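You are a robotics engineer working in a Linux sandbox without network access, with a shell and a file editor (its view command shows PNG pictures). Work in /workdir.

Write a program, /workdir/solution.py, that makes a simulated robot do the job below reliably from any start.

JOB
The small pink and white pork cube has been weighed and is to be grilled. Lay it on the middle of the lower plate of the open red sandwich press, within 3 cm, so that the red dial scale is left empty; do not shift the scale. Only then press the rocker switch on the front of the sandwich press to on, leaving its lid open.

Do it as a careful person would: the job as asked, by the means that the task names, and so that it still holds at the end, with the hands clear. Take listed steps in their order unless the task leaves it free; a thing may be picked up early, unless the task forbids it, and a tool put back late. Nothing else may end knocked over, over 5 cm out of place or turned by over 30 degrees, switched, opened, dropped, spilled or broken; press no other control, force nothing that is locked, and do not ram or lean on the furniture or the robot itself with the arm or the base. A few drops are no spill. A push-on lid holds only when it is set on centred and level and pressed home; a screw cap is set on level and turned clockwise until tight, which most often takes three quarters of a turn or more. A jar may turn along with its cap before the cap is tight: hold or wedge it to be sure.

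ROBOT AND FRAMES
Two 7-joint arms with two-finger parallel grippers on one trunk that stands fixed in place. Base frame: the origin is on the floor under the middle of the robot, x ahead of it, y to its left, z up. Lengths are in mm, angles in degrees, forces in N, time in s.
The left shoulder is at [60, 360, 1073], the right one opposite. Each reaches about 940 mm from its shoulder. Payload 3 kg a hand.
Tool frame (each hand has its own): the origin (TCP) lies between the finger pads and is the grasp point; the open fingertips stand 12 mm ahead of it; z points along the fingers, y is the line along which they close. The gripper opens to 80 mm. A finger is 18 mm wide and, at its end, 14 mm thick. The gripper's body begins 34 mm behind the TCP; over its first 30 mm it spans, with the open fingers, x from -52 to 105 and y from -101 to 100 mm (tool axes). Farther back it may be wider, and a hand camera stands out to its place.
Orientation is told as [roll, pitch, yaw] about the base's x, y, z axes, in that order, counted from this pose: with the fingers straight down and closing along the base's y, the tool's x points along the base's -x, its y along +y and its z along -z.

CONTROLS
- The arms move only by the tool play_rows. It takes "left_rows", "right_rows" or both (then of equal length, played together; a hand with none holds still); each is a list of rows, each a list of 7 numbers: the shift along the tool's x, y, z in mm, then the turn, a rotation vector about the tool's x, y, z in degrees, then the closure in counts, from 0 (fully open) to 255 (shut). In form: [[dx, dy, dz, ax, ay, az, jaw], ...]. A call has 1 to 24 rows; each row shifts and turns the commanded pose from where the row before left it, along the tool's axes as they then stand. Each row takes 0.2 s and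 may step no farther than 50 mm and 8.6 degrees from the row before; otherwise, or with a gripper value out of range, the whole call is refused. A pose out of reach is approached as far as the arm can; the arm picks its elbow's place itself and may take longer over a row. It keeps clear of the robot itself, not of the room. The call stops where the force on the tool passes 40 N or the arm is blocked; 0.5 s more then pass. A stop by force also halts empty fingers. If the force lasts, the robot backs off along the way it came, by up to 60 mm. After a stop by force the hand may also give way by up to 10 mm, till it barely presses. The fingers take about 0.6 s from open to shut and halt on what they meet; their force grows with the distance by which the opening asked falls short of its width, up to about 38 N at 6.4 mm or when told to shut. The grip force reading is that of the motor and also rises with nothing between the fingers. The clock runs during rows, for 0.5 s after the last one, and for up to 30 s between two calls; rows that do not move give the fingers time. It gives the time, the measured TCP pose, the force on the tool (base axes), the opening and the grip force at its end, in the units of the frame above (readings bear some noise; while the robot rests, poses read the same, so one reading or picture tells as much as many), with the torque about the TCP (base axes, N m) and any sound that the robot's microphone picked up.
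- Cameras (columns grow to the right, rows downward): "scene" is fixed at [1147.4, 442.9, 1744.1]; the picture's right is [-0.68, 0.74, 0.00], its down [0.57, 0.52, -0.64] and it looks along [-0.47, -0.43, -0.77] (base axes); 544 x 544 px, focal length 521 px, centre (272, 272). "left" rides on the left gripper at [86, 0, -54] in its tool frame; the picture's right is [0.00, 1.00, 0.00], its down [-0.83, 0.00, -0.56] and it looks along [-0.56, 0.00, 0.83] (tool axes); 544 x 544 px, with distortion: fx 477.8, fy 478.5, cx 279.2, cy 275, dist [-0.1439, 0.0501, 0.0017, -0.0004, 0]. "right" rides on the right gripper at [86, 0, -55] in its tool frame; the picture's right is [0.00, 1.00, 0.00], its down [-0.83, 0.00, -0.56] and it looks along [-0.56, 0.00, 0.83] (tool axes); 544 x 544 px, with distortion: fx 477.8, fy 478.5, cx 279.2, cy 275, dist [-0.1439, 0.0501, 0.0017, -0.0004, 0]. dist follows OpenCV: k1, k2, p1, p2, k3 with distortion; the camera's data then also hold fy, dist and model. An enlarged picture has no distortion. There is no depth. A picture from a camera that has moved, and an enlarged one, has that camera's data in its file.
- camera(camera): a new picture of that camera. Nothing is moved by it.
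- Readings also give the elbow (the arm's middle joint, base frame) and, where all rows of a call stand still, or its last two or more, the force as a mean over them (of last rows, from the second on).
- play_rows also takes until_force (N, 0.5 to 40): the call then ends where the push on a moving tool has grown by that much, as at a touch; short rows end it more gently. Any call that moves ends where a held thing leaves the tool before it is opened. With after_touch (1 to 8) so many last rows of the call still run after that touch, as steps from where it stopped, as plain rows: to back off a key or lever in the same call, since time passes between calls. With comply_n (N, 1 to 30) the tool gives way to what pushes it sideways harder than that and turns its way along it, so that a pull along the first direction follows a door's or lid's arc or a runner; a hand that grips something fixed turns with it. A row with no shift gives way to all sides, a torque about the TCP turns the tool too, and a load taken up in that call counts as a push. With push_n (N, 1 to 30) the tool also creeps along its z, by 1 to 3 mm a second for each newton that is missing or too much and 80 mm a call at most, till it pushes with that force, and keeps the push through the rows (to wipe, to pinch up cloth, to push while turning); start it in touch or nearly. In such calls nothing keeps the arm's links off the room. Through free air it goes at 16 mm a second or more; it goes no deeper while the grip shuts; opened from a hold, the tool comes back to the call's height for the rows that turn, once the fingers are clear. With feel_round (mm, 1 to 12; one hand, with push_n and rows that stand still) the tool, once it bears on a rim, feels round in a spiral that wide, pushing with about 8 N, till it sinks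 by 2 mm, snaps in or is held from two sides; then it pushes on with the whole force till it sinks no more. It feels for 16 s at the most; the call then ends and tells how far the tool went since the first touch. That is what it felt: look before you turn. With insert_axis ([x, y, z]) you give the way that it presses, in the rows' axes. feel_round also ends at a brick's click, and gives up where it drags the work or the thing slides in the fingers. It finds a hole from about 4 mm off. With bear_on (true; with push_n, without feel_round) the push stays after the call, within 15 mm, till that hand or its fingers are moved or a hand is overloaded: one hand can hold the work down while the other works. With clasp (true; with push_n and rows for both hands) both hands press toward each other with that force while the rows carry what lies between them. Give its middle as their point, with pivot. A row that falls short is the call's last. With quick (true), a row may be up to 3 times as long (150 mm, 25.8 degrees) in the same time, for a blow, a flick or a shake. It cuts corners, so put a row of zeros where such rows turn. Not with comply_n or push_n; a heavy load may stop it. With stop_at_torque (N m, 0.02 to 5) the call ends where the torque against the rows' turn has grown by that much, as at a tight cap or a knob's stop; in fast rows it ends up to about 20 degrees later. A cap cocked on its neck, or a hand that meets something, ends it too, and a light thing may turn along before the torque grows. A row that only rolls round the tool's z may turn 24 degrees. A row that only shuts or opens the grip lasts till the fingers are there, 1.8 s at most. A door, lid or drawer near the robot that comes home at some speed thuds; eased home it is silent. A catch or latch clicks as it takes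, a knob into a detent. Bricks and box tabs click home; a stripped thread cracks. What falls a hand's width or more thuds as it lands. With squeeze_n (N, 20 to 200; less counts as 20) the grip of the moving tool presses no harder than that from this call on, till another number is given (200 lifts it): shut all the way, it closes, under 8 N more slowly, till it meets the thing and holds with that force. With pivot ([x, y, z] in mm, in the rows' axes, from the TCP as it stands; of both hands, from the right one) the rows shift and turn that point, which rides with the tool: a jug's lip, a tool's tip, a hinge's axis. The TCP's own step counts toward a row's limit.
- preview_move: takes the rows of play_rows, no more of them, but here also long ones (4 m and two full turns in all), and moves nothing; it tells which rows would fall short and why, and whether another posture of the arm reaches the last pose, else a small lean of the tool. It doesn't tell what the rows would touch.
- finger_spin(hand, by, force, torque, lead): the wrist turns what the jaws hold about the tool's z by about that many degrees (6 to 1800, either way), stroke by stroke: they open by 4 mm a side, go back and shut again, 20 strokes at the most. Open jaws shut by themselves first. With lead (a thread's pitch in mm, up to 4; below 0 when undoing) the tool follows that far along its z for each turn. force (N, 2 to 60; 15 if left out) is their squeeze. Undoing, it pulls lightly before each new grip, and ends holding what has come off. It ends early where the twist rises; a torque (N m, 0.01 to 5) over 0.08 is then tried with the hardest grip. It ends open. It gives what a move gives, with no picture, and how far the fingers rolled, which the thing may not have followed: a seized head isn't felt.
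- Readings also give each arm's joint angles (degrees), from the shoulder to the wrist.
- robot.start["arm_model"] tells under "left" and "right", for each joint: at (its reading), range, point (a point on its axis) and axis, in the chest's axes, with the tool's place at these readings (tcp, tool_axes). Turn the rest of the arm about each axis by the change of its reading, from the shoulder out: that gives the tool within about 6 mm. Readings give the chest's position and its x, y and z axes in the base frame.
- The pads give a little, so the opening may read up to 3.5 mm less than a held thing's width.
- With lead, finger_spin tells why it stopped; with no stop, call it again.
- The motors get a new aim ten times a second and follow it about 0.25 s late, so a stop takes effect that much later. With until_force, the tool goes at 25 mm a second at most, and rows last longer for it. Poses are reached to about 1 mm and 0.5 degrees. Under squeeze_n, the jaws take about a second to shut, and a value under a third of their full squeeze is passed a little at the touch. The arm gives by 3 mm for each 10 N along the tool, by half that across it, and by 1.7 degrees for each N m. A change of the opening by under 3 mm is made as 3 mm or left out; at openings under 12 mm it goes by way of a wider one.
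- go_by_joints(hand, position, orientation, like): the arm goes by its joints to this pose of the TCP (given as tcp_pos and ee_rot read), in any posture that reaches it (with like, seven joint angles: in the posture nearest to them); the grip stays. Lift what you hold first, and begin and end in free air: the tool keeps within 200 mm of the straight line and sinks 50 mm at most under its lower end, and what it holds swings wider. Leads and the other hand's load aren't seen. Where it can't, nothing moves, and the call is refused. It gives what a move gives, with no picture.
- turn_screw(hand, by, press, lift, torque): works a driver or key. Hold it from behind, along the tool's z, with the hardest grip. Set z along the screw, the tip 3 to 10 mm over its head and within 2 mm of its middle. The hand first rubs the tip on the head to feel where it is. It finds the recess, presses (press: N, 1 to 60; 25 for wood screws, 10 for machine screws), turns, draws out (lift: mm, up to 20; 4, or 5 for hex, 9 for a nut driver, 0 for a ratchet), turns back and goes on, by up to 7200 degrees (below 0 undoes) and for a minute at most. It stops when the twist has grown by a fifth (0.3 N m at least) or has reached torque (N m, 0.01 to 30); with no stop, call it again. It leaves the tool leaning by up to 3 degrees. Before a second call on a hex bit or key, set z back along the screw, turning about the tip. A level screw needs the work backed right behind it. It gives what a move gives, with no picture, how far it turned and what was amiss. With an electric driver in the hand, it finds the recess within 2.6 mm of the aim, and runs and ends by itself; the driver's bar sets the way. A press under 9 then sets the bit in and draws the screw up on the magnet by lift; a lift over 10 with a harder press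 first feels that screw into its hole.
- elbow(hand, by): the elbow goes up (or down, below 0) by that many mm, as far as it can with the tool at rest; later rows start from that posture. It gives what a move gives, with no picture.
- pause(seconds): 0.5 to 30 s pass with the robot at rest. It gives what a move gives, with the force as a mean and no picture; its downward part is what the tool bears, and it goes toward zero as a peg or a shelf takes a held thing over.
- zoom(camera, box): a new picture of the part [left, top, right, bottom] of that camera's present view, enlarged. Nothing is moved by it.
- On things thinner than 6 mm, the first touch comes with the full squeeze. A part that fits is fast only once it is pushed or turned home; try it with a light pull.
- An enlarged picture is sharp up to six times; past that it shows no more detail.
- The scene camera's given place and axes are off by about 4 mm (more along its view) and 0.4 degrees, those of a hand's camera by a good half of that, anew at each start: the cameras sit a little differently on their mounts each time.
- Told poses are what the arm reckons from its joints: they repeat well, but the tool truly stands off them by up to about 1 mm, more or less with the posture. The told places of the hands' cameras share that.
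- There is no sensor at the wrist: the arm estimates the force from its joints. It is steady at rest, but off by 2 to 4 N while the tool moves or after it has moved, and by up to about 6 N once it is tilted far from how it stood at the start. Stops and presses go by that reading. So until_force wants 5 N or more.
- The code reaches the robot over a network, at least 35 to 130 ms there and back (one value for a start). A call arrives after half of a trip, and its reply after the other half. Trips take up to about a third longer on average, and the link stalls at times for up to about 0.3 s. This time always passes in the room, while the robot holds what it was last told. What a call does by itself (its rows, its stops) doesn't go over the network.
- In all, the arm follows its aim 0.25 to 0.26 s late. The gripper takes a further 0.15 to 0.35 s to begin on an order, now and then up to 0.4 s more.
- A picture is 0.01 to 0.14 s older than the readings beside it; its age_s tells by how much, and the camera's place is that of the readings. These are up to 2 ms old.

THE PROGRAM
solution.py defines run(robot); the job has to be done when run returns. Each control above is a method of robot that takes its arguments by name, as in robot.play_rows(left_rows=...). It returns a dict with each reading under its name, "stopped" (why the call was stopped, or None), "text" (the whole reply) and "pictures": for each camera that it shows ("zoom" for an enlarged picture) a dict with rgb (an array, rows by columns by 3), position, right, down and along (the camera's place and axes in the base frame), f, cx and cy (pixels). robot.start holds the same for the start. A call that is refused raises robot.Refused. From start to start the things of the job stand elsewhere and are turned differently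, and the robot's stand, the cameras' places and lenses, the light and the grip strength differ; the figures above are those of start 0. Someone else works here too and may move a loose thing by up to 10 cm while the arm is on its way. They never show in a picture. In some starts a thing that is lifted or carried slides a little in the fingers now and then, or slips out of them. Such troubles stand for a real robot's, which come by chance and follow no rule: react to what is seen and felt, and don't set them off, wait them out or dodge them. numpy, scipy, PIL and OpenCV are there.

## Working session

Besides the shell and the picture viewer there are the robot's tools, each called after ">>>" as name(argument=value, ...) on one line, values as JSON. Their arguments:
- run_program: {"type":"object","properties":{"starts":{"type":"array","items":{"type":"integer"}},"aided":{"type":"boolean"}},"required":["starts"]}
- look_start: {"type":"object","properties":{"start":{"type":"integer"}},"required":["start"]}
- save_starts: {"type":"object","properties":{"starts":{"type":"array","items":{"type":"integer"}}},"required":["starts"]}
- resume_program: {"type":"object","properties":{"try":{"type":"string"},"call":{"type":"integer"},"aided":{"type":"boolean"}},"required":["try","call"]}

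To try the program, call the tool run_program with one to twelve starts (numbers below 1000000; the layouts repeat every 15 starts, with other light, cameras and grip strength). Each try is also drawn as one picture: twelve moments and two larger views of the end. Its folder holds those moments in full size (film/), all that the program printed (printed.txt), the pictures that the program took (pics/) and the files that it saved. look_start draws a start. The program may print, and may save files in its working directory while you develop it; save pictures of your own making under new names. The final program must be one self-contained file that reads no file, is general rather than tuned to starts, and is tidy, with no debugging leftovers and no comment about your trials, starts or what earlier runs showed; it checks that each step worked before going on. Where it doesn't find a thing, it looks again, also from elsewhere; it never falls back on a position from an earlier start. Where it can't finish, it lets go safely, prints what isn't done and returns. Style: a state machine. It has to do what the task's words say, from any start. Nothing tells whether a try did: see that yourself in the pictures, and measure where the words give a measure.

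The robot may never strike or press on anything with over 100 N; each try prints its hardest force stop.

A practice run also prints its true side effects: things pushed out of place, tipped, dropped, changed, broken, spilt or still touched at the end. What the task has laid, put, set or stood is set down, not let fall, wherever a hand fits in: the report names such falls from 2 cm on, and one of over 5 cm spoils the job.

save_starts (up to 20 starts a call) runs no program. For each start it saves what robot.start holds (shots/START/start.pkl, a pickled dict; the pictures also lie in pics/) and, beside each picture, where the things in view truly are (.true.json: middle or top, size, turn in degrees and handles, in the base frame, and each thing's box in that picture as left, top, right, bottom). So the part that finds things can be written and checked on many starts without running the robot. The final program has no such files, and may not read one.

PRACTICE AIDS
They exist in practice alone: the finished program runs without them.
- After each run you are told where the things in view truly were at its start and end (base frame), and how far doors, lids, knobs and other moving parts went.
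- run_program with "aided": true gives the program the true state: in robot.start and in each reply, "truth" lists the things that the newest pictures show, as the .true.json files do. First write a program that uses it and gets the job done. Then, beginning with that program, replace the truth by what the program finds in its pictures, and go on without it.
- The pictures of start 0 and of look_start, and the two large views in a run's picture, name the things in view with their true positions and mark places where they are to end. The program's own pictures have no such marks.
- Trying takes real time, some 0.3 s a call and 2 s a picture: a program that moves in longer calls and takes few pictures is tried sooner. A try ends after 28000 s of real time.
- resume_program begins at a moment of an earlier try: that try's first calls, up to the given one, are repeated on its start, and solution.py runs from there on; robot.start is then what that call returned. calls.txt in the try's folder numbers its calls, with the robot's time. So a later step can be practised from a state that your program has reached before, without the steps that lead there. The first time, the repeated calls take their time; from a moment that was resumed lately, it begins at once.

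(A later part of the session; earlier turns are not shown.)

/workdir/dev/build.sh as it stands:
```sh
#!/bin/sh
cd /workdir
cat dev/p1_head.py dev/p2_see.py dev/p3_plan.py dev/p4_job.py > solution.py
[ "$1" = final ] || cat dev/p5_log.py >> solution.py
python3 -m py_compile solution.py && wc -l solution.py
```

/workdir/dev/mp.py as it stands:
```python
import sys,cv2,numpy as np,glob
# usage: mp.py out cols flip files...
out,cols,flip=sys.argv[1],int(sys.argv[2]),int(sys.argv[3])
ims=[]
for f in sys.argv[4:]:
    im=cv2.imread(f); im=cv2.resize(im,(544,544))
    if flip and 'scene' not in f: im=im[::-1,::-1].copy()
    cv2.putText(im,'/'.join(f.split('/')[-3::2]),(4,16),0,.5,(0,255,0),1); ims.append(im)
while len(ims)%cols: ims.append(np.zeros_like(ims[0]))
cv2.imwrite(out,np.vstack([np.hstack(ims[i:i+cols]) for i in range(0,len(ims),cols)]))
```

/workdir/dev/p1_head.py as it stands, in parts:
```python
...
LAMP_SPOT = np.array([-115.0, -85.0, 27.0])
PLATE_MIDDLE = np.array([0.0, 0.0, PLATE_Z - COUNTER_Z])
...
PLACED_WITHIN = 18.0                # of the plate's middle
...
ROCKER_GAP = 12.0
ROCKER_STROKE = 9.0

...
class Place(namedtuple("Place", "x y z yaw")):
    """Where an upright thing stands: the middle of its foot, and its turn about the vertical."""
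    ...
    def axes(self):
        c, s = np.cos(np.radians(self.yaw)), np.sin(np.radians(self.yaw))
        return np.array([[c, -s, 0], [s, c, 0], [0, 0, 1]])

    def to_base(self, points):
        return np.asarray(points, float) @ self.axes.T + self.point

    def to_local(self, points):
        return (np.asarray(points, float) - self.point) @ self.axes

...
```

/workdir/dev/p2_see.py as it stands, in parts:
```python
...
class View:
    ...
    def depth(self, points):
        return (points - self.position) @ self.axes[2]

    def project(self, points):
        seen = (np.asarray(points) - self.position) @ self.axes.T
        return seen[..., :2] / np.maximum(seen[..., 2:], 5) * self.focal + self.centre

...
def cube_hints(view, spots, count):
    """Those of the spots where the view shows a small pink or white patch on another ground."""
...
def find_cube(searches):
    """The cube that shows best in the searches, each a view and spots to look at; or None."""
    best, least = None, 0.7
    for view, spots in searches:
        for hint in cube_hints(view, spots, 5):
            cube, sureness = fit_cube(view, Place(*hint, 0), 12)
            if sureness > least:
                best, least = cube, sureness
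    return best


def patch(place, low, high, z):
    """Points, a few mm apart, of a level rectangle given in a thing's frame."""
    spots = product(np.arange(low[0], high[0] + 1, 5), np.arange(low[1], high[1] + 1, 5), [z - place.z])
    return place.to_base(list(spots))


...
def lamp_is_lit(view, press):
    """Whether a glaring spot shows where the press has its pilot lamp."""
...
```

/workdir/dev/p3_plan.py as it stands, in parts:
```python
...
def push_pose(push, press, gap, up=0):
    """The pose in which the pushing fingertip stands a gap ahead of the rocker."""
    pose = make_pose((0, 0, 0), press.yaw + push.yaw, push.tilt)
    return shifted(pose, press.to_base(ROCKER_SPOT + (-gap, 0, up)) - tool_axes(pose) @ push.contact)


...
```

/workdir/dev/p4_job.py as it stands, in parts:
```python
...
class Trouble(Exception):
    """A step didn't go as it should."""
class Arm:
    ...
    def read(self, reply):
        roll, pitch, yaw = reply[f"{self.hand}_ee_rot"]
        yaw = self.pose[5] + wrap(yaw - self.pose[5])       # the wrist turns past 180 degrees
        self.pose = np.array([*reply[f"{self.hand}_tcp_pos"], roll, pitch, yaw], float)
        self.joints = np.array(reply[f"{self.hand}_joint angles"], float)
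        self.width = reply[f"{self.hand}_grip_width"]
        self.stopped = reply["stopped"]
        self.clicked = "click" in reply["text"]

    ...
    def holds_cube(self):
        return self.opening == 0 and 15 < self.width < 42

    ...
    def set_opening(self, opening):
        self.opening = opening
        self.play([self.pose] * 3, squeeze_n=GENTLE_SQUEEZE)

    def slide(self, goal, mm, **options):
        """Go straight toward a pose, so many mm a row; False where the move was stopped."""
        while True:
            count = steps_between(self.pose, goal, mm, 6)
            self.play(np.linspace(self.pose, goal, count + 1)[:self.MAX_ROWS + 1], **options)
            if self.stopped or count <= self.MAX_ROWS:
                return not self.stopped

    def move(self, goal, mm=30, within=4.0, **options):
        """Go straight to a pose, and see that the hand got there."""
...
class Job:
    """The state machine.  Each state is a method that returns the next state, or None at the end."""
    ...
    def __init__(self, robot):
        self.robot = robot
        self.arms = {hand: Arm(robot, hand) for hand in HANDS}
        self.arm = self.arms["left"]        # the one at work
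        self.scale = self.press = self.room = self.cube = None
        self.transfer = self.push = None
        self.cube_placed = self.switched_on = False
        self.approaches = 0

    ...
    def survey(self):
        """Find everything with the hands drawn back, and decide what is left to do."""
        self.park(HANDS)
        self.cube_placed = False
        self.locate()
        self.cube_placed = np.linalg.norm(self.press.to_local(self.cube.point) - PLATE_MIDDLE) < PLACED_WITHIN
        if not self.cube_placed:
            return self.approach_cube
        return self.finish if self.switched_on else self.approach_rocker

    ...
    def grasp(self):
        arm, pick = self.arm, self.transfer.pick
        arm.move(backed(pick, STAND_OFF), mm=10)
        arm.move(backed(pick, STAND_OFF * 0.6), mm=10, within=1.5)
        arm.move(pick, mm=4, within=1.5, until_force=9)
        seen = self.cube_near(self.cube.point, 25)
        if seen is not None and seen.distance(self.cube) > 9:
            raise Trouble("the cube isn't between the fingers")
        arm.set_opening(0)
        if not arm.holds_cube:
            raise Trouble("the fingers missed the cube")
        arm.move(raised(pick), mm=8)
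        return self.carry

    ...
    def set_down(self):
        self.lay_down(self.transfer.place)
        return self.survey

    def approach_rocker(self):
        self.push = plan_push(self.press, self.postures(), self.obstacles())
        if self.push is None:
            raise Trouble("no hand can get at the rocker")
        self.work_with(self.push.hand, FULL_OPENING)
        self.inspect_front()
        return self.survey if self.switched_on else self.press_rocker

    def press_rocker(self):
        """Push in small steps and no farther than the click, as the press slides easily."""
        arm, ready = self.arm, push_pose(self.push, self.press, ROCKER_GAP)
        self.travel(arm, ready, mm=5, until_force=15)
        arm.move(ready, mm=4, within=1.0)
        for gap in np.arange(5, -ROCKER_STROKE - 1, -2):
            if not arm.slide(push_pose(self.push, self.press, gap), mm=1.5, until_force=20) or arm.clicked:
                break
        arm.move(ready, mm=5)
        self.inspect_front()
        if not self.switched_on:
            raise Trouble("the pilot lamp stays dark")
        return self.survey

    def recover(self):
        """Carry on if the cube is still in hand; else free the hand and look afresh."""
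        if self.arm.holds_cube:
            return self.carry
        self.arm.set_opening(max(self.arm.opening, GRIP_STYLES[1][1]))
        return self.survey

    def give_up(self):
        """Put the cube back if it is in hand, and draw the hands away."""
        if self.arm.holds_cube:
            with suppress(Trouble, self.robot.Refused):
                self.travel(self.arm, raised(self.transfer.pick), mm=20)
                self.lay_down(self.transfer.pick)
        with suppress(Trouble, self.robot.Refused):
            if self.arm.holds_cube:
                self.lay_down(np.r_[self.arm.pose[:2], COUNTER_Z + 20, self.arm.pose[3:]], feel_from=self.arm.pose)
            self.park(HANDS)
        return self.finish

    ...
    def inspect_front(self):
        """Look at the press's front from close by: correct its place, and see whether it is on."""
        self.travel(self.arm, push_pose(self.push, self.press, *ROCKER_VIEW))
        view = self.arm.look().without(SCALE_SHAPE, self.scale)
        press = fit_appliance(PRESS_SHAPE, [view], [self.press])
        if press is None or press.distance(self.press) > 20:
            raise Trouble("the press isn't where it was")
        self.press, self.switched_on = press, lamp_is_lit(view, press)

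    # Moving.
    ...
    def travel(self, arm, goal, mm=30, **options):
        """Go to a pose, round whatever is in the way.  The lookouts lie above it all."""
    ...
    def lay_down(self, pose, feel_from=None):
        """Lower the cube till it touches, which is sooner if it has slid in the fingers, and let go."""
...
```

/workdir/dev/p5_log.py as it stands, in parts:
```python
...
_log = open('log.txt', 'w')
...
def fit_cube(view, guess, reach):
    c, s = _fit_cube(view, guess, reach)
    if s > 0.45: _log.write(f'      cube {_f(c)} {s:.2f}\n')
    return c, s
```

```bash
cd /workdir; sed -n '/approach_rocker/,$p' runs/009_start112/log.txt | grep -v 'cube (' | sed 's/q=\[[^]]*\]//' | cut -c1-130 | head -50; for s in 105 108; do echo == $s; grep -E '^[a-z]|left the' runs/009_start$s/log.txt | sed 's/q=\[[^]]*\]//' | cut -c1-150; done; ls runs/009_start112/pics/*left.png | sed 's/.*\///' | tr '\n' ' '
```

```text
approach_rocker pr(832 142 880 0) on=False
   t=113.3 l [680.5, 78.2, 908.3, -0.2, -28.0, 4.4]  w=79.5 F=[0.6, 0.1, 1.0]  
   t=115.0 l [687.2, 78.4, 906.7, -0.2, -28.0, 4.4]  w=79.5 F=[0.9, -0.8, 0.1]  
   t=116.0 l [689.6, 77.8, 908.1, 0.2, -28.4, 3.7]  w=79.5 F=[1.4, 0.4, -0.4]  
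   t=117.0 l [691.8, 77.7, 907.7, 0.1, -27.7, 4.1]  w=79.5 F=[3.1, -0.2, 1.0]  
   t=118.1 l [693.0, 78.2, 907.2, -0.2, -28.0, 4.4]  w=79.5 F=[1.4, -2.3, -0.5]  
   t=119.1 l [695.4, 77.5, 907.5, -0.2, -28.0, 3.8]  w=79.5 F=[0.2, -0.3, -1.0]  
   t=120.2 l [697.9, 77.7, 907.4, 0.3, -28.0, 4.1]  w=79.5 F=[0.5, -0.3, 0.3]  
   t=121.2 l [699.3, 77.5, 907.5, 0.3, -28.0, 4.0]  w=79.5 F=[-0.1, 0.6, 0.2]  
   t=122.3 l [700.4, 77.0, 907.5, -0.1, -27.8, 3.7]  w=79.5 F=[-1.6, 0.5, 0.8]  
   t=123.7 l [681.3, 78.2, 907.0, -0.2, -28.0, 4.5]  w=79.5 F=[2.4, 0.9, -0.9]  
   t=125.0 l [647.6, 78.3, 976.6, 0.3, -28.2, 3.8]  w=79.5 F=[2.0, -0.6, -0.8]  
   look 12 left
press_rocker pr(834 141 880 0) on=False
   t=126.4 l [647.6, 78.0, 976.6, 0.3, -28.2, 3.9]  w=79.5 F=[1.0, -0.9, -0.9]  
recover w=79.5
   t=130.1 l [389.2, 290.6, 1259.3, 0.0, -18.3, -33.1]  w=79.5 F=[1.2, -0.4, -0.9]  
   look 13 left
   look 14 right
survey sc(823 -156 880 -5) pr(836 141 880 0) cu(833 139 938 76)
   t=135.3 l [389.3, 290.9, 1259.7, 0.0, -18.2, -32.9]  w=79.5 F=[0.7, 0.3, -1.3]  
   t=139.0 l [650.3, 74.4, 977.0, 0.2, -27.9, 4.3]  w=79.5 F=[0.6, 0.5, -1.5]  
   look 15 left
approach_rocker pr(833 142 880 0) on=False
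   t=143.2 l [681.9, 78.5, 908.0, -0.3, -27.6, 4.0]  w=79.5 F=[-0.3, 1.1, -0.6]  
   t=144.0 l [680.2, 78.6, 908.0, -0.2, -28.4, 4.4]  w=79.5 F=[2.5, -0.9, -1.2]  
   t=144.8 l [681.1, 77.8, 906.8, 0.2, -28.0, 4.2]  w=79.5 F=[0.9, -1.1, -0.8]  
   t=146.5 l [687.6, 77.0, 907.2, 0.1, -28.0, 4.3]  w=79.5 F=[1.1, 0.0, -0.1]  
   t=147.6 l [690.3, 78.1, 907.8, 0.1, -28.0, 3.8]  w=79.5 F=[1.6, -0.7, -0.5]  
   t=148.6 l [692.0, 78.0, 907.8, 0.1, -28.0, 4.3]  w=79.5 F=[1.3, -1.2, -2.7]  
   t=149.7 l [693.9, 78.0, 906.9, 0.1, -28.0, 4.2]  w=79.5 F=[1.4, -1.2, -0.7]  
   t=150.8 l [695.7, 77.7, 907.4, -0.3, -28.0, 4.1]  w=79.5 F=[1.2, 0.0, 0.9]  
   t=151.8 l [698.4, 78.6, 907.5, -0.4, -28.0, 4.1]  w=79.5 F=[-0.3, 0.1, -0.8]  
   t=153.0 l [699.4, 78.2, 907.9, 0.3, -28.0, 4.1]  w=79.7 F=[-0.3, 0.2, -0.9]  
   t=154.0 l [699.9, 77.0, 907.1, 0.4, -27.9, 3.8]  w=79.5 F=[-4.5, 0.1, -0.1]  
   t=155.5 l [683.5, 78.9, 907.6, -0.5, -28.1, 4.6]  w=79.5 F=[2.3, -1.6, -2.5]  
   t=156.7 l [647.2, 78.0, 977.1, -0.3, -27.9, 4.4]  w=79.5 F=[2.1, -0.4, -1.5]  
   look 16 left
press_rocker pr(833 141 880 0) on=False
   t=158.2 l [647.4, 77.6, 976.9, -0.3, -27.9, 4.4]  w=79.5 F=[2.2, -0.3, -1.6]  
recover w=79.5
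   t=162.0 l [389.4, 287.7, 1261.4, 0.1, -18.2, -33.0]  w=79.5 F=[1.3, -0.1, 0.6]  
   look 17 left
   look 18 right
survey sc(822 -156 880 -5) pr(833 141 880 0) cu(830 140 938 76)
   t=168.1 l [390.0, 287.3, 1261.5, 0.3, -17.7, -33.0]  w=79.5 F=[2.8, 1.2, -0.8]  
   t=171.7 l [649.1, 75.8, 978.2, -0.1, -28.1, 4.4]  w=79.5 F=[2.1, 0.3, 1.3]  
   look 19 left
approach_rocker pr(833 143 880 0) on=False
   t=176.0 l [681.9, 78.3, 907.2, -0.1, -28.2, 4.3]  w=79.5 F=[1.9, 0.2, -0.6]  
== 105
survey sc(848 -226 880 56) pr(896 142 880 1) cu(864 -245 1081 55)
approach_cube ('right', '(864 -245 1101 0 30 145)', '(827 33 958 0 30 207)')
aim_at_cube cu(843 -230 1081 54)
approach_cube ('right', '(843 -230 1101 0 30 144)', '(827 33 958 0 30 207)')
aim_at_cube cu(844 -231 1081 54)
grasp w=24.6
carry w=24.6
set_down w=55.4
survey sc(848 -226 880 56) pr(894 142 880 0) cu(837 31 938 27)
approach_cube ('left', '(837 31 958 0 -28 -63)', '(894 142 958 0 -28 -15)')
aim_at_cube cu(829 32 938 31)
grasp w=26.5
   t=93.1 l [879.4, 139.5, 997.4, -0.3, -28.0, -16.7]  w=15.6 F=[-1.1, 0.9, 0.2] stopped in row 8 (left hand): the held thing left the tool; the comma
carry w=15.6
recover w=15.6
carry w=0.0
recover w=46.0
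survey sc(847 -225 880 56) pr(893 143 880 -0) cu(863 121 938 61)
approach_cube ('left', '(863 121 958 0 -28 -29)', '(893 143 958 0 -28 -15)')
aim_at_cube cu(865 115 938 67)
grasp w=26.5
carry w=26.5
set_down w=55.4
survey sc(848 -227 880 56) pr(895 142 880 -0) cu(901 142 938 68)
approach_rocker pr(886 141 880 1) on=False
press_rocker pr(888 141 880 0) on=True
survey sc(848 -227 880 56) pr(893 142 880 0) cu(893 149 938 -16)
== 108
survey sc(748 -191 880 273) pr(889 141 880 0) cu(750 -191 1081 8)
approach_cube ('left', '(750 -191 1101 0 40 -194)', '(889 141 958 0 40 -195)')
aim_at_cube cu(744 -237 1081 2)
approach_cube ('right', '(744 -237 1101 0 48 92)', '(820 32 958 0 48 147)')
aim_at_cube cu(742 -266 1081 1)
approach_cube ('right', '(742 -266 1101 0 48 91)', '(820 32 958 0 48 147)')
aim_at_cube cu(742 -266 1081 2)
grasp w=25.9
carry w=25.9
set_down w=55.9
survey sc(748 -190 880 273) pr(888 141 880 1) cu(820 31 938 55)
approach_cube ('left', '(820 31 958 0 -28 -35)', '(888 141 958 0 -28 -15)')
aim_at_cube cu(821 30 938 56)
grasp w=26.4
carry w=26.4
set_down w=55.4
survey sc(748 -191 880 273) pr(889 140 880 0) cu(889 139 938 75)
approach_rocker pr(884 140 880 -0) on=False
press_rocker pr(885 140 880 -0) on=True
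survey sc(748 -190 880 273) pr(889 140 880 0) cu(888 140 938 75)
000_left.png 003_left.png 029_left.png 034_left.png 039_left.png 052_left.png 057_left.png 071_left.png 075_left.png 080_left.png 096_left.png 099_left.png 104_left.png 118_left.png 120_left.png 
```

```bash
cd /workdir; python3 - <<'EOF'
s=open('dev/p4_job.py').read()
s=s.replace('''        self.stopped = reply["stopped"]
''','''        self.force = np.array(reply[f"{self.hand}_wrist_force"], float)
        self.stopped = reply["stopped"]
''')
s=s.replace("15 < self.width < 42","17 < self.width < 42")
s=s.replace('''        self.cube_placed = self.switched_on = False
''','''        self.laid_down = self.cube_placed = self.switched_on = False
''')
s=s.replace('''        self.cube_placed = np.linalg.norm(self.press.to_local(self.cube.point) - PLATE_MIDDLE) < PLACED_WITHIN
''','''        off_middle = np.linalg.norm(self.press.to_local(self.cube.point) - PLATE_MIDDLE)
        self.cube_placed = self.laid_down and off_middle < PLACED_WITHIN
''')
s=s.replace('''        arm.set_opening(0)
        if not arm.holds_cube:''','''        self.laid_down = False
        arm.set_opening(0)
        if not arm.holds_cube:''')
s=s.replace('''        self.lay_down(self.transfer.place)
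        return self.survey''','''        self.lay_down(self.transfer.place)
        self.laid_down = True
        return self.survey''')
a=s.index("        self.inspect_front()\n        return self.survey if"); b=s.index("    def give_up(")
s=s[:a]+'''        self.inspect_front()
        return self.press_rocker

    def press_rocker(self):
        """Push in small steps till it clicks or resists, and no farther, as the press slides easily."""
        arm, ready = self.arm, push_pose(self.push, self.press, ROCKER_GAP)
        self.travel(arm, ready, mm=5, until_force=15)
        arm.move(ready, mm=4, within=1.0)
        idle, firm_steps = arm.force, 0
        for gap in np.arange(ROCKER_GAP - 8, -ROCKER_STROKE, -2):
            arm.slide(push_pose(self.push, self.press, gap), mm=1.5, until_force=20)
            firm_steps += (idle - arm.force) @ self.press.axes[:, 0] > 6
            if arm.clicked or arm.stopped or firm_steps == 3:
                break
        arm.move(ready, mm=5)
        self.switched_on = lamp_is_lit(self.inspect_front(), self.press)
        if not self.switched_on:
            raise Trouble("the pilot lamp stays dark")
        return self.survey

    def recover(self):
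        """Carry on if the cube is still in hand once the fingers have settled; else look afresh."""
        self.arm.set_opening(self.arm.opening)
        if self.arm.holds_cube:
            return self.carry
        if self.arm.opening == 0:
            self.arm.set_opening(self.transfer.opening)
        return self.survey

'''+s[b:]
s=s.replace('''"""Look at the press's front from close by: correct its place, and see whether it is on."""''','''"""A view of the press's front from close by, by which its place is corrected."""''')
s=s.replace('''        self.press, self.switched_on = press, lamp_is_lit(view, press)
''','''        self.press = press
        return view
''')
open('dev/p4_job.py','w').write(s)
s=open('dev/p1_head.py').read()
s=s.replace("ROCKER_STROKE = 9.0","ROCKER_STROKE = 19.0")
open('dev/p1_head.py','w').write(s)
s=open('dev/p2_see.py').read()
a=s.index("    best, least = None, 0.7"); b=s.index("def patch(")
s=s[:a]+'''    found = []
    for view, spots in searches:
        for hint in cube_hints(view, spots, 5):
            cube, sureness = fit_cube(view, Place(*hint, 0), 12)
            if sureness > 0.7:
                found.append((sureness - view.depth(hint) / 3000, cube))        # near views are truer
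    return max(found)[1] if found else None


'''+s[b:]
open('dev/p2_see.py','w').write(s)
s=open('dev/p5_log.py').read()
s+='''_inspect = Job.inspect_front
def _inspect2(self):
    v = _inspect(self); lamp = self.press.to_base(LAMP_SPOT); per = v.focal[0] / v.depth(lamp); near = np.zeros_like(v.free)
    cv2.circle(near, v.project(lamp).round().astype(int).tolist(), int(11 * per), 1, -1)
    m = v.rgb.min(axis=2)[near & v.free > 0]
    _log.write(f'lamp max {m.max():.0f} area {(m > 200).sum() / per ** 2:.1f}\\n')
    return v
Job.inspect_front = _inspect2
'''
open('dev/p5_log.py','w').write(s)
EOF
dev/build.sh
```

```text
1036 solution.py
```

>>> run_program(starts=[113,114,115,116,117,118,119,120,121,122,123,124])

```text
start 113: the program ran to its end; ended at 119 s after 58 calls; force stops 0; side effects: none; picture: runs/010_start113/film.png
truly, at the start (base frame, mm): pork cube middle [844.0, -187.0, 1093.0], turned -137.0 degrees; second sandwich press plate top [889.0, 140.0, 938.0], turned -90.0 degrees; sandwich press switch middle [769.0, 30.0, 908.0], turned to -7.0 degrees (shut -7.0, open 7.0); dial scale middle [842.0, -189.0, 962.0], turned -47.0 degrees; right cake case door middle [838.0, 520.0, 1060.0], slid to 0.0 (shut 0.0, open 240.0); scale pan middle [844.0, -187.0, 1080.0], slid to 0.2 (shut -3.0, open 24.0); steamed cake middle [955.0, 450.0, 1070.0], turned -90.0 degrees
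truly, at the end (base frame, mm): pork cube middle [891.0, 141.0, 950.0], turned 165.0 degrees; second sandwich press plate top [889.0, 140.0, 938.0], turned -90.0 degrees; sandwich press switch middle [769.0, 30.0, 907.0], turned to 7.0 degrees (shut -7.0, open 7.0); dial scale middle [842.0, -189.0, 962.0], turned -47.0 degrees
truly, parts that move: sandwich press switch turns from -7 (shut) to 7 (open) degrees: -7 at the start, -7 to 7 on the way, 7 at the end; right cake case door slides from 0 (shut) to 240 (open) mm: 0 at the start, 0 to 0 on the way, 0 at the end; scale pan slides from -3 (shut) to 24 (open) mm: 0.2 at the start, 0 to 0.3 on the way, 0 at the end; radio volume knob turns from 0 (shut) to 270 (open) degrees: 0 at the start, 0 to 0 on the way, 0 at the end; radio tuning knob turns from 0 (shut) to 270 (open) degrees: 0 at the start, 0 to 0 on the way, 0 at the end; sandwich press plate turns from 0 (shut) to 100 (open) degrees: 100 at the start, 100 to 100 on the way, 100 at the end; battery drawer slides from 0 (shut) to 370 (open) mm: 0 at the start, 0 to 0 on the way, 0 at the end; game drawer slides from 0 (shut) to 370 (open) mm: 0 at the start, 0 to 0 on the way, 0 at the end
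Done: the cube lies on the middle of the plate and the press is on.

start 114: the program ran to its end; ended at 81 s after 40 calls; force stops 0; side effects: none; picture: runs/010_start114/film.png
truly, at the start (base frame, mm): pork cube middle [638.0, -159.0, 1093.0], turned -90.0 degrees; second sandwich press plate top [839.0, 190.0, 938.0], turned -90.0 degrees; sandwich press switch middle [719.0, 80.0, 908.0], turned to -7.0 degrees (shut -7.0, open 7.0); dial scale middle [638.0, -162.0, 962.0], turned 0.0 degrees; scale pan middle [638.0, -159.0, 1080.0], slid to 0.2 (shut -3.0, open 24.0); right cake case door middle [788.0, 570.0, 1060.0], slid to 0.0 (shut 0.0, open 240.0)
truly, at the end (base frame, mm): pork cube middle [838.0, 191.0, 950.0], turned -82.0 degrees; second sandwich press plate top [839.0, 190.0, 938.0], turned -90.0 degrees; sandwich press switch middle [719.0, 80.0, 907.0], turned to 7.0 degrees (shut -7.0, open 7.0); dial scale middle [638.0, -162.0, 962.0], turned 0.0 degrees; scale pan middle [638.0, -159.0, 1081.0], slid to 0.0 (shut -3.0, open 24.0)
truly, parts that move: sandwich press switch turns from -7 (shut) to 7 (open) degrees: -7 at the start, -7 to 7 on the way, 7 at the end; scale pan slides from -3 (shut) to 24 (open) mm: 0.2 at the start, 0 to 0.2 on the way, 0 at the end; right cake case door slides from 0 (shut) to 240 (open) mm: 0 at the start, 0 to 0 on the way, 0 at the end; radio volume knob turns from 0 (shut) to 270 (open) degrees: 0 at the start, 0 to 0 on the way, 0 at the end; radio tuning knob turns from 0 (shut) to 270 (open) degrees: 0 at the start, 0 to 0 on the way, 0 at the end; battery drawer slides from 0 (shut) to 370 (open) mm: 0 at the start, 0 to 0 on the way, 0 at the end; sandwich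 press plate turns from 0 (shut) to 100 (open) degrees: 100 at the start, 100 to 100 on the way, 100 at the end; game drawer slides from 0 (shut) to 370 (open) mm: 0 at the start, 0 to 0 on the way, 0 at the end
Done: the cube lies on the middle of the plate and the press is on.

start 115: the program ran to its end; ended at 107 s after 53 calls; force stops 0; side effects: none; picture: runs/010_start115/film.png
truly, at the start (base frame, mm): pork cube middle [738.0, -133.0, 1093.0], turned -109.0 degrees; second sandwich press plate top [839.0, 140.0, 938.0], turned -90.0 degrees; sandwich press switch middle [719.0, 30.0, 908.0], turned to -7.0 degrees (shut -7.0, open 7.0); dial scale middle [737.0, -135.0, 962.0], turned -19.0 degrees; scale pan middle [738.0, -133.0, 1080.0], slid to 0.2 (shut -3.0, open 24.0); calculator middle [660.0, -420.0, 890.0], turned -80.0 degrees; right cake case door middle [788.0, 520.0, 1060.0], slid to 0.0 (shut 0.0, open 240.0); sandwich press middle [856.0, 140.0, 914.0], turned -90.0 degrees; sandwich press plate middle [1019.0, 140.0, 1086.0], turned to 100.0 degrees (shut 0.0, open 100.0); radio volume knob middle [921.0, -352.0, 936.0], turned to 0.0 degrees (shut 0.0, open 270.0); radio tuning knob middle [921.0, -399.0, 936.0], turned to 0.0 degrees (shut 0.0, open 270.0)
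truly, at the end (base frame, mm): pork cube middle [838.0, 142.0, 950.0], turned -105.0 degrees; second sandwich press plate top [839.0, 140.0, 938.0], turned -90.0 degrees; sandwich press switch middle [719.0, 30.0, 907.0], turned to 7.0 degrees (shut -7.0, open 7.0); dial scale middle [737.0, -135.0, 962.0], turned -19.0 degrees; scale pan middle [738.0, -133.0, 1081.0], slid to 0.0 (shut -3.0, open 24.0)
truly, parts that move: sandwich press switch turns from -7 (shut) to 7 (open) degrees: -7 at the start, -7 to 7 on the way, 7 at the end; scale pan slides from -3 (shut) to 24 (open) mm: 0.2 at the start, 0 to 0.2 on the way, 0 at the end; right cake case door slides from 0 (shut) to 240 (open) mm: 0 at the start, 0 to 0 on the way, 0 at the end; sandwich press plate turns from 0 (shut) to 100 (open) degrees: 100 at the start, 100 to 100 on the way, 100 at the end; radio volume knob turns from 0 (shut) to 270 (open) degrees: 0 at the start, 0 to 0 on the way, 0 at the end; radio tuning knob turns from 0 (shut) to 270 (open) degrees: 0 at the start, 0 to 0 on the way, 0 at the end; game drawer slides from 0 (shut) to 370 (open) mm: 0 at the start, 0 to 0 on the way, 0 at the end; battery drawer slides from 0 (shut) to 370 (open) mm: 0 at the start, 0 to 0 on the way, 0 at the end
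Trouble in 'grasp': the fingers missed the cube.
Done: the cube lies on the middle of the plate and the press is on.

start 116: the program ran to its end; ended at 78 s after 40 calls; force stops 0; side effects: none; picture: runs/010_start116/film.png
truly, at the start (base frame, mm): pork cube middle [639.0, -207.0, 1093.0], turned -163.0 degrees; second sandwich press plate top [839.0, 140.0, 938.0], turned -90.0 degrees; sandwich press switch middle [719.0, 30.0, 908.0], turned to -7.0 degrees (shut -7.0, open 7.0); dial scale middle [637.0, -208.0, 962.0], turned -73.0 degrees; scale pan middle [639.0, -207.0, 1080.0], slid to 0.2 (shut -3.0, open 24.0); right cake case door middle [788.0, 520.0, 1060.0], slid to 0.0 (shut 0.0, open 240.0); steamed cake middle [905.0, 510.0, 1070.0], turned -90.0 degrees
truly, at the end (base frame, mm): pork cube middle [839.0, 141.0, 950.0], turned -146.0 degrees; second sandwich press plate top [839.0, 140.0, 938.0], turned -90.0 degrees; sandwich press switch middle [719.0, 30.0, 907.0], turned to 7.0 degrees (shut -7.0, open 7.0); dial scale middle [637.0, -208.0, 962.0], turned -73.0 degrees; scale pan middle [639.0, -207.0, 1081.0], slid to 0.0 (shut -3.0, open 24.0)
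truly, parts that move: sandwich press switch turns from -7 (shut) to 7 (open) degrees: -7 at the start, -7 to 7 on the way, 7 at the end; scale pan slides from -3 (shut) to 24 (open) mm: 0.2 at the start, 0 to 0.3 on the way, 0 at the end; right cake case door slides from 0 (shut) to 240 (open) mm: 0 at the start, 0 to 0 on the way, 0 at the end; radio volume knob turns from 0 (shut) to 270 (open) degrees: 0 at the start, 0 to 0 on the way, 0 at the end; radio tuning knob turns from 0 (shut) to 270 (open) degrees: 0 at the start, 0 to 0 on the way, 0 at the end; battery drawer slides from 0 (shut) to 370 (open) mm: 0 at the start, 0 to 0 on the way, 0 at the end; sandwich press plate turns from 0 (shut) to 100 (open) degrees: 100 at the start, 100 to 100 on the way, 100 at the end; game drawer slides from 0 (shut) to 370 (open) mm: 0 at the start, 0 to 0 on the way, 0 at the end
Done: the cube lies on the middle of the plate and the press is on.

start 117: the program ran to its end; ended at 80 s after 42 calls; force stops 0; side effects: none; picture: runs/010_start117/film.png
truly, at the start (base frame, mm): pork cube middle [756.0, -144.0, 1093.0], turned 71.0 degrees; second sandwich press plate top [839.0, 140.0, 938.0], turned -90.0 degrees; sandwich press switch middle [719.0, 30.0, 908.0], turned to -7.0 degrees (shut -7.0, open 7.0); dial scale middle [757.0, -142.0, 962.0], turned 161.0 degrees; scale pan middle [756.0, -144.0, 1080.0], slid to 0.2 (shut -3.0, open 24.0)
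truly, at the end (base frame, mm): pork cube middle [834.0, 141.0, 950.0], turned 74.0 degrees; second sandwich press plate top [839.0, 140.0, 938.0], turned -90.0 degrees; sandwich press switch middle [719.0, 30.0, 907.0], turned to 7.0 degrees (shut -7.0, open 7.0); dial scale middle [757.0, -142.0, 962.0], turned 161.0 degrees; scale pan middle [756.0, -144.0, 1081.0], slid to 0.0 (shut -3.0, open 24.0)
truly, parts that move: sandwich press switch turns from -7 (shut) to 7 (open) degrees: -7 at the start, -7 to 7 on the way, 7 at the end; scale pan slides from -3 (shut) to 24 (open) mm: 0.2 at the start, 0 to 0.3 on the way, 0 at the end; sandwich press plate turns from 0 (shut) to 100 (open) degrees: 100 at the start, 100 to 100 on the way, 100 at the end; radio volume knob turns from 0 (shut) to 270 (open) degrees: 0 at the start, 0 to 0 on the way, 0 at the end; radio tuning knob turns from 0 (shut) to 270 (open) degrees: 0 at the start, 0 to 0 on the way, 0 at the end; game drawer slides from 0 (shut) to 370 (open) mm: 0 at the start, 0 to 0 on the way, 0 at the end; battery drawer slides from 0 (shut) to 370 (open) mm: 0 at the start, 0 to 0 on the way, 0 at the end; receipt drawer slides from 0 (shut) to 370 (open) mm: 0 at the start, 0 to 0 on the way, 0 at the end
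Done: the cube lies on the middle of the plate and the press is on.

start 118: the program ran to its end; ended at 75 s after 29 calls; force stops 0; side effects: none; picture: runs/010_start118/film.png
truly, at the start (base frame, mm): pork cube middle [724.0, -96.0, 1093.0], turned 110.0 degrees; second sandwich press plate top [889.0, 190.0, 938.0], turned -90.0 degrees; sandwich press switch middle [769.0, 80.0, 908.0], turned to -7.0 degrees (shut -7.0, open 7.0); dial scale middle [723.0, -94.0, 962.0], turned -160.0 degrees; scale pan middle [724.0, -96.0, 1080.0], slid to 0.2 (shut -3.0, open 24.0); calculator middle [710.0, -370.0, 890.0], turned -80.0 degrees
truly, at the end (base frame, mm): pork cube middle [724.0, -96.0, 1093.0], turned 110.0 degrees; second sandwich press plate top [889.0, 190.0, 938.0], turned -90.0 degrees; sandwich press switch middle [769.0, 80.0, 908.0], turned to -7.0 degrees (shut -7.0, open 7.0); dial scale middle [723.0, -94.0, 962.0], turned -160.0 degrees; scale pan middle [724.0, -96.0, 1080.0], slid to 0.2 (shut -3.0, open 24.0)
truly, parts that move: sandwich press switch turns from -7 (shut) to 7 (open) degrees: -7 at the start, -7 to -7 on the way, -7 at the end; scale pan slides from -3 (shut) to 24 (open) mm: 0.2 at the start, 0.2 to 0.2 on the way, 0.2 at the end; radio volume knob turns from 0 (shut) to 270 (open) degrees: 0 at the start, 0 to 0 on the way, 0 at the end; sandwich press plate turns from 0 (shut) to 100 (open) degrees: 100 at the start, 100 to 100 on the way, 100 at the end; radio tuning knob turns from 0 (shut) to 270 (open) degrees: 0 at the start, 0 to 0 on the way, 0 at the end
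Trouble in 'aim_at_cube': the cube isn't where it was.
Trouble in 'aim_at_cube': the cube isn't where it was.
Trouble in 'aim_at_cube': the cube isn't where it was.
Trouble in 'aim_at_cube': the cube isn't where it was.
Not done: the cube isn't seen on the middle of the plate.
Not done: the press isn't switched on.

start 119: the program ran to its end; ended at 81 s after 43 calls; force stops 0; side effects: none; picture: runs/010_start119/film.png
truly, at the start (base frame, mm): pork cube middle [804.0, -125.0, 1093.0], turned -18.0 degrees; second sandwich press plate top [839.0, 140.0, 938.0], turned -90.0 degrees; sandwich press switch middle [719.0, 30.0, 908.0], turned to -7.0 degrees (shut -7.0, open 7.0); dial scale middle [806.0, -126.0, 962.0], turned 72.0 degrees; scale pan middle [804.0, -125.0, 1080.0], slid to 0.2 (shut -3.0, open 24.0)
truly, at the end (base frame, mm): pork cube middle [839.0, 143.0, 950.0], turned -15.0 degrees; second sandwich press plate top [839.0, 140.0, 938.0], turned -90.0 degrees; sandwich press switch middle [719.0, 29.0, 907.0], turned to 7.0 degrees (shut -7.0, open 7.0); dial scale middle [806.0, -126.0, 962.0], turned 72.0 degrees
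truly, parts that move: sandwich press switch turns from -7 (shut) to 7 (open) degrees: -7 at the start, -7 to 7 on the way, 7 at the end; scale pan slides from -3 (shut) to 24 (open) mm: 0.2 at the start, 0 to 0.2 on the way, 0 at the end; sandwich press plate turns from 0 (shut) to 100 (open) degrees: 100 at the start, 100 to 100 on the way, 100 at the end; game drawer slides from 0 (shut) to 370 (open) mm: 0 at the start, 0 to 0 on the way, 0 at the end; radio volume knob turns from 0 (shut) to 270 (open) degrees: 0 at the start, 0 to 0 on the way, 0 at the end; radio tuning knob turns from 0 (shut) to 270 (open) degrees: 0 at the start, 0 to 0 on the way, 0 at the end; battery drawer slides from 0 (shut) to 370 (open) mm: 0 at the start, 0 to 0 on the way, 0 at the end; right cake case door slides from 0 (shut) to 240 (open) mm: 0 at the start, 0 to 0 on the way, 0 at the end
Done: the cube lies on the middle of the plate and the press is on.

start 120: the program ran to its end; ended at 125 s after 57 calls; force stops 0; side effects: none; picture: runs/010_start120/film.png
truly, at the start (base frame, mm): pork cube middle [844.0, -229.0, 1093.0], turned -36.0 degrees; second sandwich press plate top [889.0, 140.0, 938.0], turned -90.0 degrees; sandwich press switch middle [769.0, 30.0, 908.0], turned to -7.0 degrees (shut -7.0, open 7.0); dial scale middle [846.0, -231.0, 962.0], turned 54.0 degrees; scale pan middle [844.0, -229.0, 1080.0], slid to 0.2 (shut -3.0, open 24.0); calculator middle [710.0, -420.0, 890.0], turned -80.0 degrees
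truly, at the end (base frame, mm): pork cube middle [885.0, 139.0, 950.0], turned -15.0 degrees; second sandwich press plate top [889.0, 140.0, 938.0], turned -90.0 degrees; sandwich press switch middle [769.0, 30.0, 907.0], turned to 7.0 degrees (shut -7.0, open 7.0); dial scale middle [846.0, -231.0, 962.0], turned 54.0 degrees
truly, parts that move: sandwich press switch turns from -7 (shut) to 7 (open) degrees: -7 at the start, -7 to 7 on the way, 7 at the end; scale pan slides from -3 (shut) to 24 (open) mm: 0.2 at the start, 0 to 0.2 on the way, 0 at the end; radio volume knob turns from 0 (shut) to 270 (open) degrees: 0 at the start, 0 to 0 on the way, 0 at the end; radio tuning knob turns from 0 (shut) to 270 (open) degrees: 0 at the start, 0 to 0 on the way, 0 at the end; sandwich press plate turns from 0 (shut) to 100 (open) degrees: 100 at the start, 100 to 100 on the way, 100 at the end; battery drawer slides from 0 (shut) to 370 (open) mm: 0 at the start, 0 to 0 on the way, 0 at the end; game drawer slides from 0 (shut) to 370 (open) mm: 0 at the start, 0 to 0 on the way, 0 at the end; receipt drawer slides from 0 (shut) to 370 (open) mm: 0 at the start, 0 to 0 on the way, 0 at the end
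Done: the cube lies on the middle of the plate and the press is on.

start 121: the program ran to its end; ended at 148 s after 75 calls; force stops 0; side effects: none; picture: runs/010_start121/film.png
truly, at the start (base frame, mm): pork cube middle [692.0, -161.0, 1093.0], turned -21.0 degrees; second sandwich press plate top [889.0, 140.0, 938.0], turned -90.0 degrees; sandwich press switch middle [769.0, 30.0, 908.0], turned to -7.0 degrees (shut -7.0, open 7.0); dial scale middle [694.0, -162.0, 962.0], turned 69.0 degrees; scale pan middle [692.0, -161.0, 1080.0], slid to 0.2 (shut -3.0, open 24.0); right cake case door middle [838.0, 520.0, 1060.0], slid to 0.0 (shut 0.0, open 240.0)
truly, at the end (base frame, mm): pork cube middle [885.0, 139.0, 950.0], turned -15.0 degrees; second sandwich press plate top [889.0, 140.0, 938.0], turned -90.0 degrees; sandwich press switch middle [769.0, 30.0, 907.0], turned to 7.0 degrees (shut -7.0, open 7.0); dial scale middle [694.0, -162.0, 962.0], turned 69.0 degrees; scale pan middle [692.0, -161.0, 1081.0], slid to 0.0 (shut -3.0, open 24.0)
truly, parts that move: sandwich press switch turns from -7 (shut) to 7 (open) degrees: -7 at the start, -7 to 7 on the way, 7 at the end; scale pan slides from -3 (shut) to 24 (open) mm: 0.2 at the start, 0 to 1 on the way, 0 at the end; right cake case door slides from 0 (shut) to 240 (open) mm: 0 at the start, 0 to 0 on the way, 0 at the end; radio volume knob turns from 0 (shut) to 270 (open) degrees: 0 at the start, 0 to 0 on the way, 0 at the end; radio tuning knob turns from 0 (shut) to 270 (open) degrees: 0 at the start, 0 to 0 on the way, 0 at the end; battery drawer slides from 0 (shut) to 370 (open) mm: 0 at the start, 0 to 0 on the way, 0 at the end; sandwich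 press plate turns from 0 (shut) to 100 (open) degrees: 100 at the start, 100 to 100 on the way, 100 at the end; game drawer slides from 0 (shut) to 370 (open) mm: 0 at the start, 0 to 0 on the way, 0 at the end
Trouble in 'aim_at_cube': the cube isn't where it was.
Trouble in 'aim_at_cube': the cube isn't where it was.
Trouble in 'carry': the left arm was stopped: stopped in row 6 (left hand): the held thing left the tool; the commanded pose is now the measured one.
Done: the cube lies on the middle of the plate and the press is on.

start 122: the program ran to its end; ended at 113 s after 53 calls; force stops 0; side effects: pork cube tipped; picture: runs/010_start122/film.png
truly, at the start (base frame, mm): pork cube middle [701.0, -183.0, 1093.0], turned -170.0 degrees; second sandwich press plate top [839.0, 190.0, 938.0], turned -90.0 degrees; sandwich press switch middle [719.0, 80.0, 908.0], turned to -7.0 degrees (shut -7.0, open 7.0); dial scale middle [699.0, -183.0, 962.0], turned -80.0 degrees; scale pan middle [701.0, -183.0, 1080.0], slid to 0.2 (shut -3.0, open 24.0); calculator middle [660.0, -370.0, 890.0], turned -80.0 degrees; right cake case door middle [788.0, 570.0, 1060.0], slid to 0.0 (shut 0.0, open 240.0)
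truly, at the end (base frame, mm): pork cube middle [841.0, 193.0, 952.0], turned 180.0 degrees; second sandwich press plate top [839.0, 190.0, 938.0], turned -90.0 degrees; sandwich press switch middle [719.0, 80.0, 907.0], turned to 7.0 degrees (shut -7.0, open 7.0); dial scale middle [699.0, -183.0, 962.0], turned -80.0 degrees; scale pan middle [701.0, -183.0, 1081.0], slid to 0.0 (shut -3.0, open 24.0)
truly, parts that move: sandwich press switch turns from -7 (shut) to 7 (open) degrees: -7 at the start, -7 to 7 on the way, 7 at the end; scale pan slides from -3 (shut) to 24 (open) mm: 0.2 at the start, 0 to 0.2 on the way, 0 at the end; right cake case door slides from 0 (shut) to 240 (open) mm: 0 at the start, 0 to 0 on the way, 0 at the end; radio volume knob turns from 0 (shut) to 270 (open) degrees: 0 at the start, 0 to 0 on the way, 0 at the end; radio tuning knob turns from 0 (shut) to 270 (open) degrees: 0 at the start, 0 to 0 on the way, 0 at the end; battery drawer slides from 0 (shut) to 370 (open) mm: 0 at the start, 0 to 0 on the way, 0 at the end; sandwich press plate turns from 0 (shut) to 100 (open) degrees: 100 at the start, 100 to 100 on the way, 100 at the end; game drawer slides from 0 (shut) to 370 (open) mm: 0 at the start, 0 to 0 on the way, 0 at the end
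Trouble in 'carry': the left arm was stopped: stopped in row 15 (left hand): the held thing left the tool; the commanded pose is now the measured one.
Done: the cube lies on the middle of the plate and the press is on.

start 123: the program ran to its end; ended at 103 s after 54 calls; force stops 0; side effects: none; picture: runs/010_start123/film.png
truly, at the start (base frame, mm): pork cube middle [746.0, -190.0, 1093.0], turned -178.0 degrees; second sandwich press plate top [889.0, 140.0, 938.0], turned -90.0 degrees; sandwich press switch middle [769.0, 30.0, 908.0], turned to -7.0 degrees (shut -7.0, open 7.0); dial scale middle [743.0, -190.0, 962.0], turned -88.0 degrees; scale pan middle [746.0, -190.0, 1080.0], slid to 0.2 (shut -3.0, open 24.0); right cake case door middle [838.0, 520.0, 1060.0], slid to 0.0 (shut 0.0, open 240.0); steamed cake middle [955.0, 450.0, 1070.0], turned -90.0 degrees
truly, at the end (base frame, mm): pork cube middle [881.0, 142.0, 950.0], turned 162.0 degrees; second sandwich press plate top [889.0, 140.0, 938.0], turned -90.0 degrees; sandwich press switch middle [769.0, 30.0, 907.0], turned to 7.0 degrees (shut -7.0, open 7.0); dial scale middle [743.0, -190.0, 962.0], turned -88.0 degrees; scale pan middle [746.0, -190.0, 1081.0], slid to 0.0 (shut -3.0, open 24.0)
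truly, parts that move: sandwich press switch turns from -7 (shut) to 7 (open) degrees: -7 at the start, -7 to 7 on the way, 7 at the end; scale pan slides from -3 (shut) to 24 (open) mm: 0.2 at the start, 0 to 0.2 on the way, 0 at the end; right cake case door slides from 0 (shut) to 240 (open) mm: 0 at the start, 0 to 0 on the way, 0 at the end; radio volume knob turns from 0 (shut) to 270 (open) degrees: 0 at the start, 0 to 0 on the way, 0 at the end; radio tuning knob turns from 0 (shut) to 270 (open) degrees: 0 at the start, 0 to 0 on the way, 0 at the end; battery drawer slides from 0 (shut) to 370 (open) mm: 0 at the start, 0 to 0 on the way, 0 at the end; game drawer slides from 0 (shut) to 370 (open) mm: 0 at the start, 0 to 0 on the way, 0 at the end; sandwich press plate turns from 0 (shut) to 100 (open) degrees: 100 at the start, 100 to 100 on the way, 100 at the end
Trouble in 'grasp': the left arm was stopped: stopped in row 3 (left hand): the held thing left the tool; the commanded pose is now the measured one.
Trouble in 'carry': the left arm was stopped: stopped in row 8 (left hand): the held thing left the tool; the commanded pose is now the measured one.
Done: the cube lies on the middle of the plate and the press is on.

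start 124: the program ran to its end; ended at 85 s after 43 calls; force stops 0; side effects: none; picture: runs/010_start124/film.png
truly, at the start (base frame, mm): pork cube middle [826.0, -110.0, 1093.0], turned -106.0 degrees; second sandwich press plate top [889.0, 190.0, 938.0], turned -90.0 degrees; sandwich press switch middle [769.0, 80.0, 908.0], turned to -7.0 degrees (shut -7.0, open 7.0); dial scale middle [825.0, -113.0, 962.0], turned -16.0 degrees; scale pan middle [826.0, -110.0, 1080.0], slid to 0.2 (shut -3.0, open 24.0); right cake case door middle [838.0, 570.0, 1060.0], slid to 0.0 (shut 0.0, open 240.0)
truly, at the end (base frame, mm): pork cube middle [889.0, 191.0, 950.0], turned -80.0 degrees; second sandwich press plate top [889.0, 190.0, 938.0], turned -90.0 degrees; sandwich press switch middle [769.0, 80.0, 907.0], turned to 7.0 degrees (shut -7.0, open 7.0); dial scale middle [825.0, -113.0, 962.0], turned -16.0 degrees
truly, parts that move: sandwich press switch turns from -7 (shut) to 7 (open) degrees: -7 at the start, -7 to 7 on the way, 7 at the end; scale pan slides from -3 (shut) to 24 (open) mm: 0.2 at the start, 0 to 0.2 on the way, 0 at the end; right cake case door slides from 0 (shut) to 240 (open) mm: 0 at the start, 0 to 0 on the way, 0 at the end; sandwich press plate turns from 0 (shut) to 100 (open) degrees: 100 at the start, 100 to 100 on the way, 100 at the end; radio volume knob turns from 0 (shut) to 270 (open) degrees: 0 at the start, 0 to 0 on the way, 0 at the end; radio tuning knob turns from 0 (shut) to 270 (open) degrees: 0 at the start, 0 to 0 on the way, 0 at the end; game drawer slides from 0 (shut) to 370 (open) mm: 0 at the start, 0 to 0 on the way, 0 at the end; battery drawer slides from 0 (shut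) to 370 (open) mm: 0 at the start, 0 to 0 on the way, 0 at the end
Done: the cube lies on the middle of the plate and the press is on.
```

```bash
cd /workdir; for s in 118 121 122 123 115; do echo == $s; grep -E '^[a-z]|left the' runs/010_start$s/log.txt | sed 's/q=\[[^]]*\]//; s/F=.*stopped/stopped/; s/(left hand.*//' | cut -c1-110 | grep -vE 'rocker|^recover|^lamp' | head -$([ $s = 118 ] && echo 3 || echo 17); done; grep -h lamp runs/010*/log.txt | tr '\n' ';' | sed 's/lamp max//g'; A=($(ls runs/010_start118/pics/*left.png)); B=($(ls runs/010_start121/pics/*left.png)); C=($(ls runs/010_start122/pics/*left.png)); python3 dev/mp.py dev/v.jpg 3 1 ${A[2]} ${B[2]} ${B[4]} ${C[4]} ${C[5]} ${C[6]}
```

```text
== 118
survey sc(725 -100 880 201) pr(886 189 880 0) cu(728 -95 1081 17)
approach_cube ('left', '(728 -95 1101 0 -28 -73)', '(886 189 958 0 -28 -32)')
aim_at_cube cu(728 -95 1081 17)
== 121
survey sc(688 -160 880 69) pr(884 139 880 0) cu(691 -160 1081 71)
approach_cube ('left', '(691 -160 1101 0 -28 -19)', '(884 139 958 0 -28 -15)')
aim_at_cube cu(666 -186 1081 68)
approach_cube ('left', '(666 -186 1101 0 -28 -22)', '(884 139 958 0 -28 -15)')
aim_at_cube cu(648 -204 1081 69)
approach_cube ('left', '(648 -204 1101 0 -28 -21)', '(884 139 958 0 -28 -15)')
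aim_at_cube cu(648 -204 1081 69)
survey sc(689 -160 880 70) pr(883 140 880 0) cu(647 -204 1081 74)
approach_cube ('left', '(647 -204 1101 0 -28 -16)', '(883 140 958 0 -28 -15)')
aim_at_cube cu(647 -204 1081 74)
survey sc(689 -160 880 70) pr(884 140 880 0) cu(647 -204 1081 74)
approach_cube ('left', '(647 -204 1109 0 -28 -16)', '(884 140 966 0 -28 -15)')
aim_at_cube cu(648 -206 1081 -18)
grasp w=24.2
   t=75.6 l [728.7, 118.6, 1055.4, -0.1, -27.9, -14.9]  w=10.3 stopped in row 6 
carry w=10.3
survey sc(689 -160 880 69) pr(884 139 880 0) cu(726 119 880 -18)
== 122
survey sc(706 -183 880 280) pr(844 193 880 0) cu(704 -182 1081 13)
approach_cube ('left', '(704 -182 1101 0 40 -167)', '(844 193 958 0 40 -172)')
aim_at_cube cu(702 -185 1081 10)
grasp w=24.5
   t=33.4 l [673.4, 88.1, 1137.1, 0.5, 40.1, -171.4]  w=14.3 stopped in row 15 
carry w=14.3
survey sc(707 -181 880 280) pr(844 192 880 0) cu(620 60 880 69)
approach_cube ('left', '(620 60 898 0 -10 -21)', '(844 192 956 0 -10 -12)')
aim_at_cube cu(617 63 880 -18)
grasp w=24.5
carry w=24.5
set_down w=55.6
survey sc(707 -181 880 281) pr(844 193 880 0) cu(851 194 938 76)
survey sc(706 -183 880 279) pr(845 192 880 0) cu(851 193 938 -14)
== 123
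survey sc(749 -190 880 272) pr(893 138 880 -0) cu(753 -186 1081 4)
approach_cube ('left', '(753 -186 1101 0 40 -198)', '(893 138 958 0 40 -195)')
aim_at_cube cu(744 -191 1081 2)
   t=27.5 l [736.5, -187.9, 1118.4, -0.3, 40.0, -199.7]  w=26.2 stopped in row 3 
grasp w=26.2
   t=30.8 l [736.9, -53.7, 1118.5, 0.1, 40.1, -197.2]  w=0.0 stopped in row 8 
carry w=0.0
survey sc(749 -190 880 273) pr(892 139 880 -0) cu(747 12 880 68)
approach_cube ('left', '(747 12 900 0 -28 -0)', '(892 139 958 0 -28 -15)')
aim_at_cube cu(749 16 880 -20)
grasp w=24.8
carry w=24.8
set_down w=55.8
survey sc(749 -189 880 273) pr(892 139 880 -0) cu(887 139 938 72)
survey sc(749 -189 880 273) pr(892 140 880 -0) cu(887 140 938 -17)
== 115
survey sc(740 -129 880 341) pr(838 141 880 0) cu(738 -132 1081 -23)
approach_cube ('left', '(738 -132 1101 0 30 -203)', '(838 141 958 0 30 -196)')
aim_at_cube cu(738 -133 1081 71)
grasp w=0.0
survey sc(740 -129 880 -19) pr(838 141 880 -0) cu(687 -96 1081 -30)
approach_cube ('left', '(687 -96 1099 0 -10 -30)', '(838 141 956 0 -10 -16)')
aim_at_cube cu(687 -98 1081 67)
grasp w=26.6
carry w=26.6
set_down w=55.4
survey sc(741 -129 880 -19) pr(839 141 880 -0) cu(841 142 938 75)
survey sc(741 -129 880 341) pr(839 142 880 0) cu(840 142 938 75)
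 65 area 0.0; 255 area 14.7; 47 area 0.0; 252 area 14.8; 44 area 0.0; 235 area 12.5; 62 area 0.0; 255 area 15.2; 46 area 0.0; 255 area 13.9; 61 area 0.0; 225 area 11.8; 62 area 0.0; 252 area 17.2; 45 area 0.0; 246 area 12.2; 52 area 0.0; 255 area 15.0; 49 area 0.0; 255 area 15.7; 56 area 0.0; 255 area 15.2;
```

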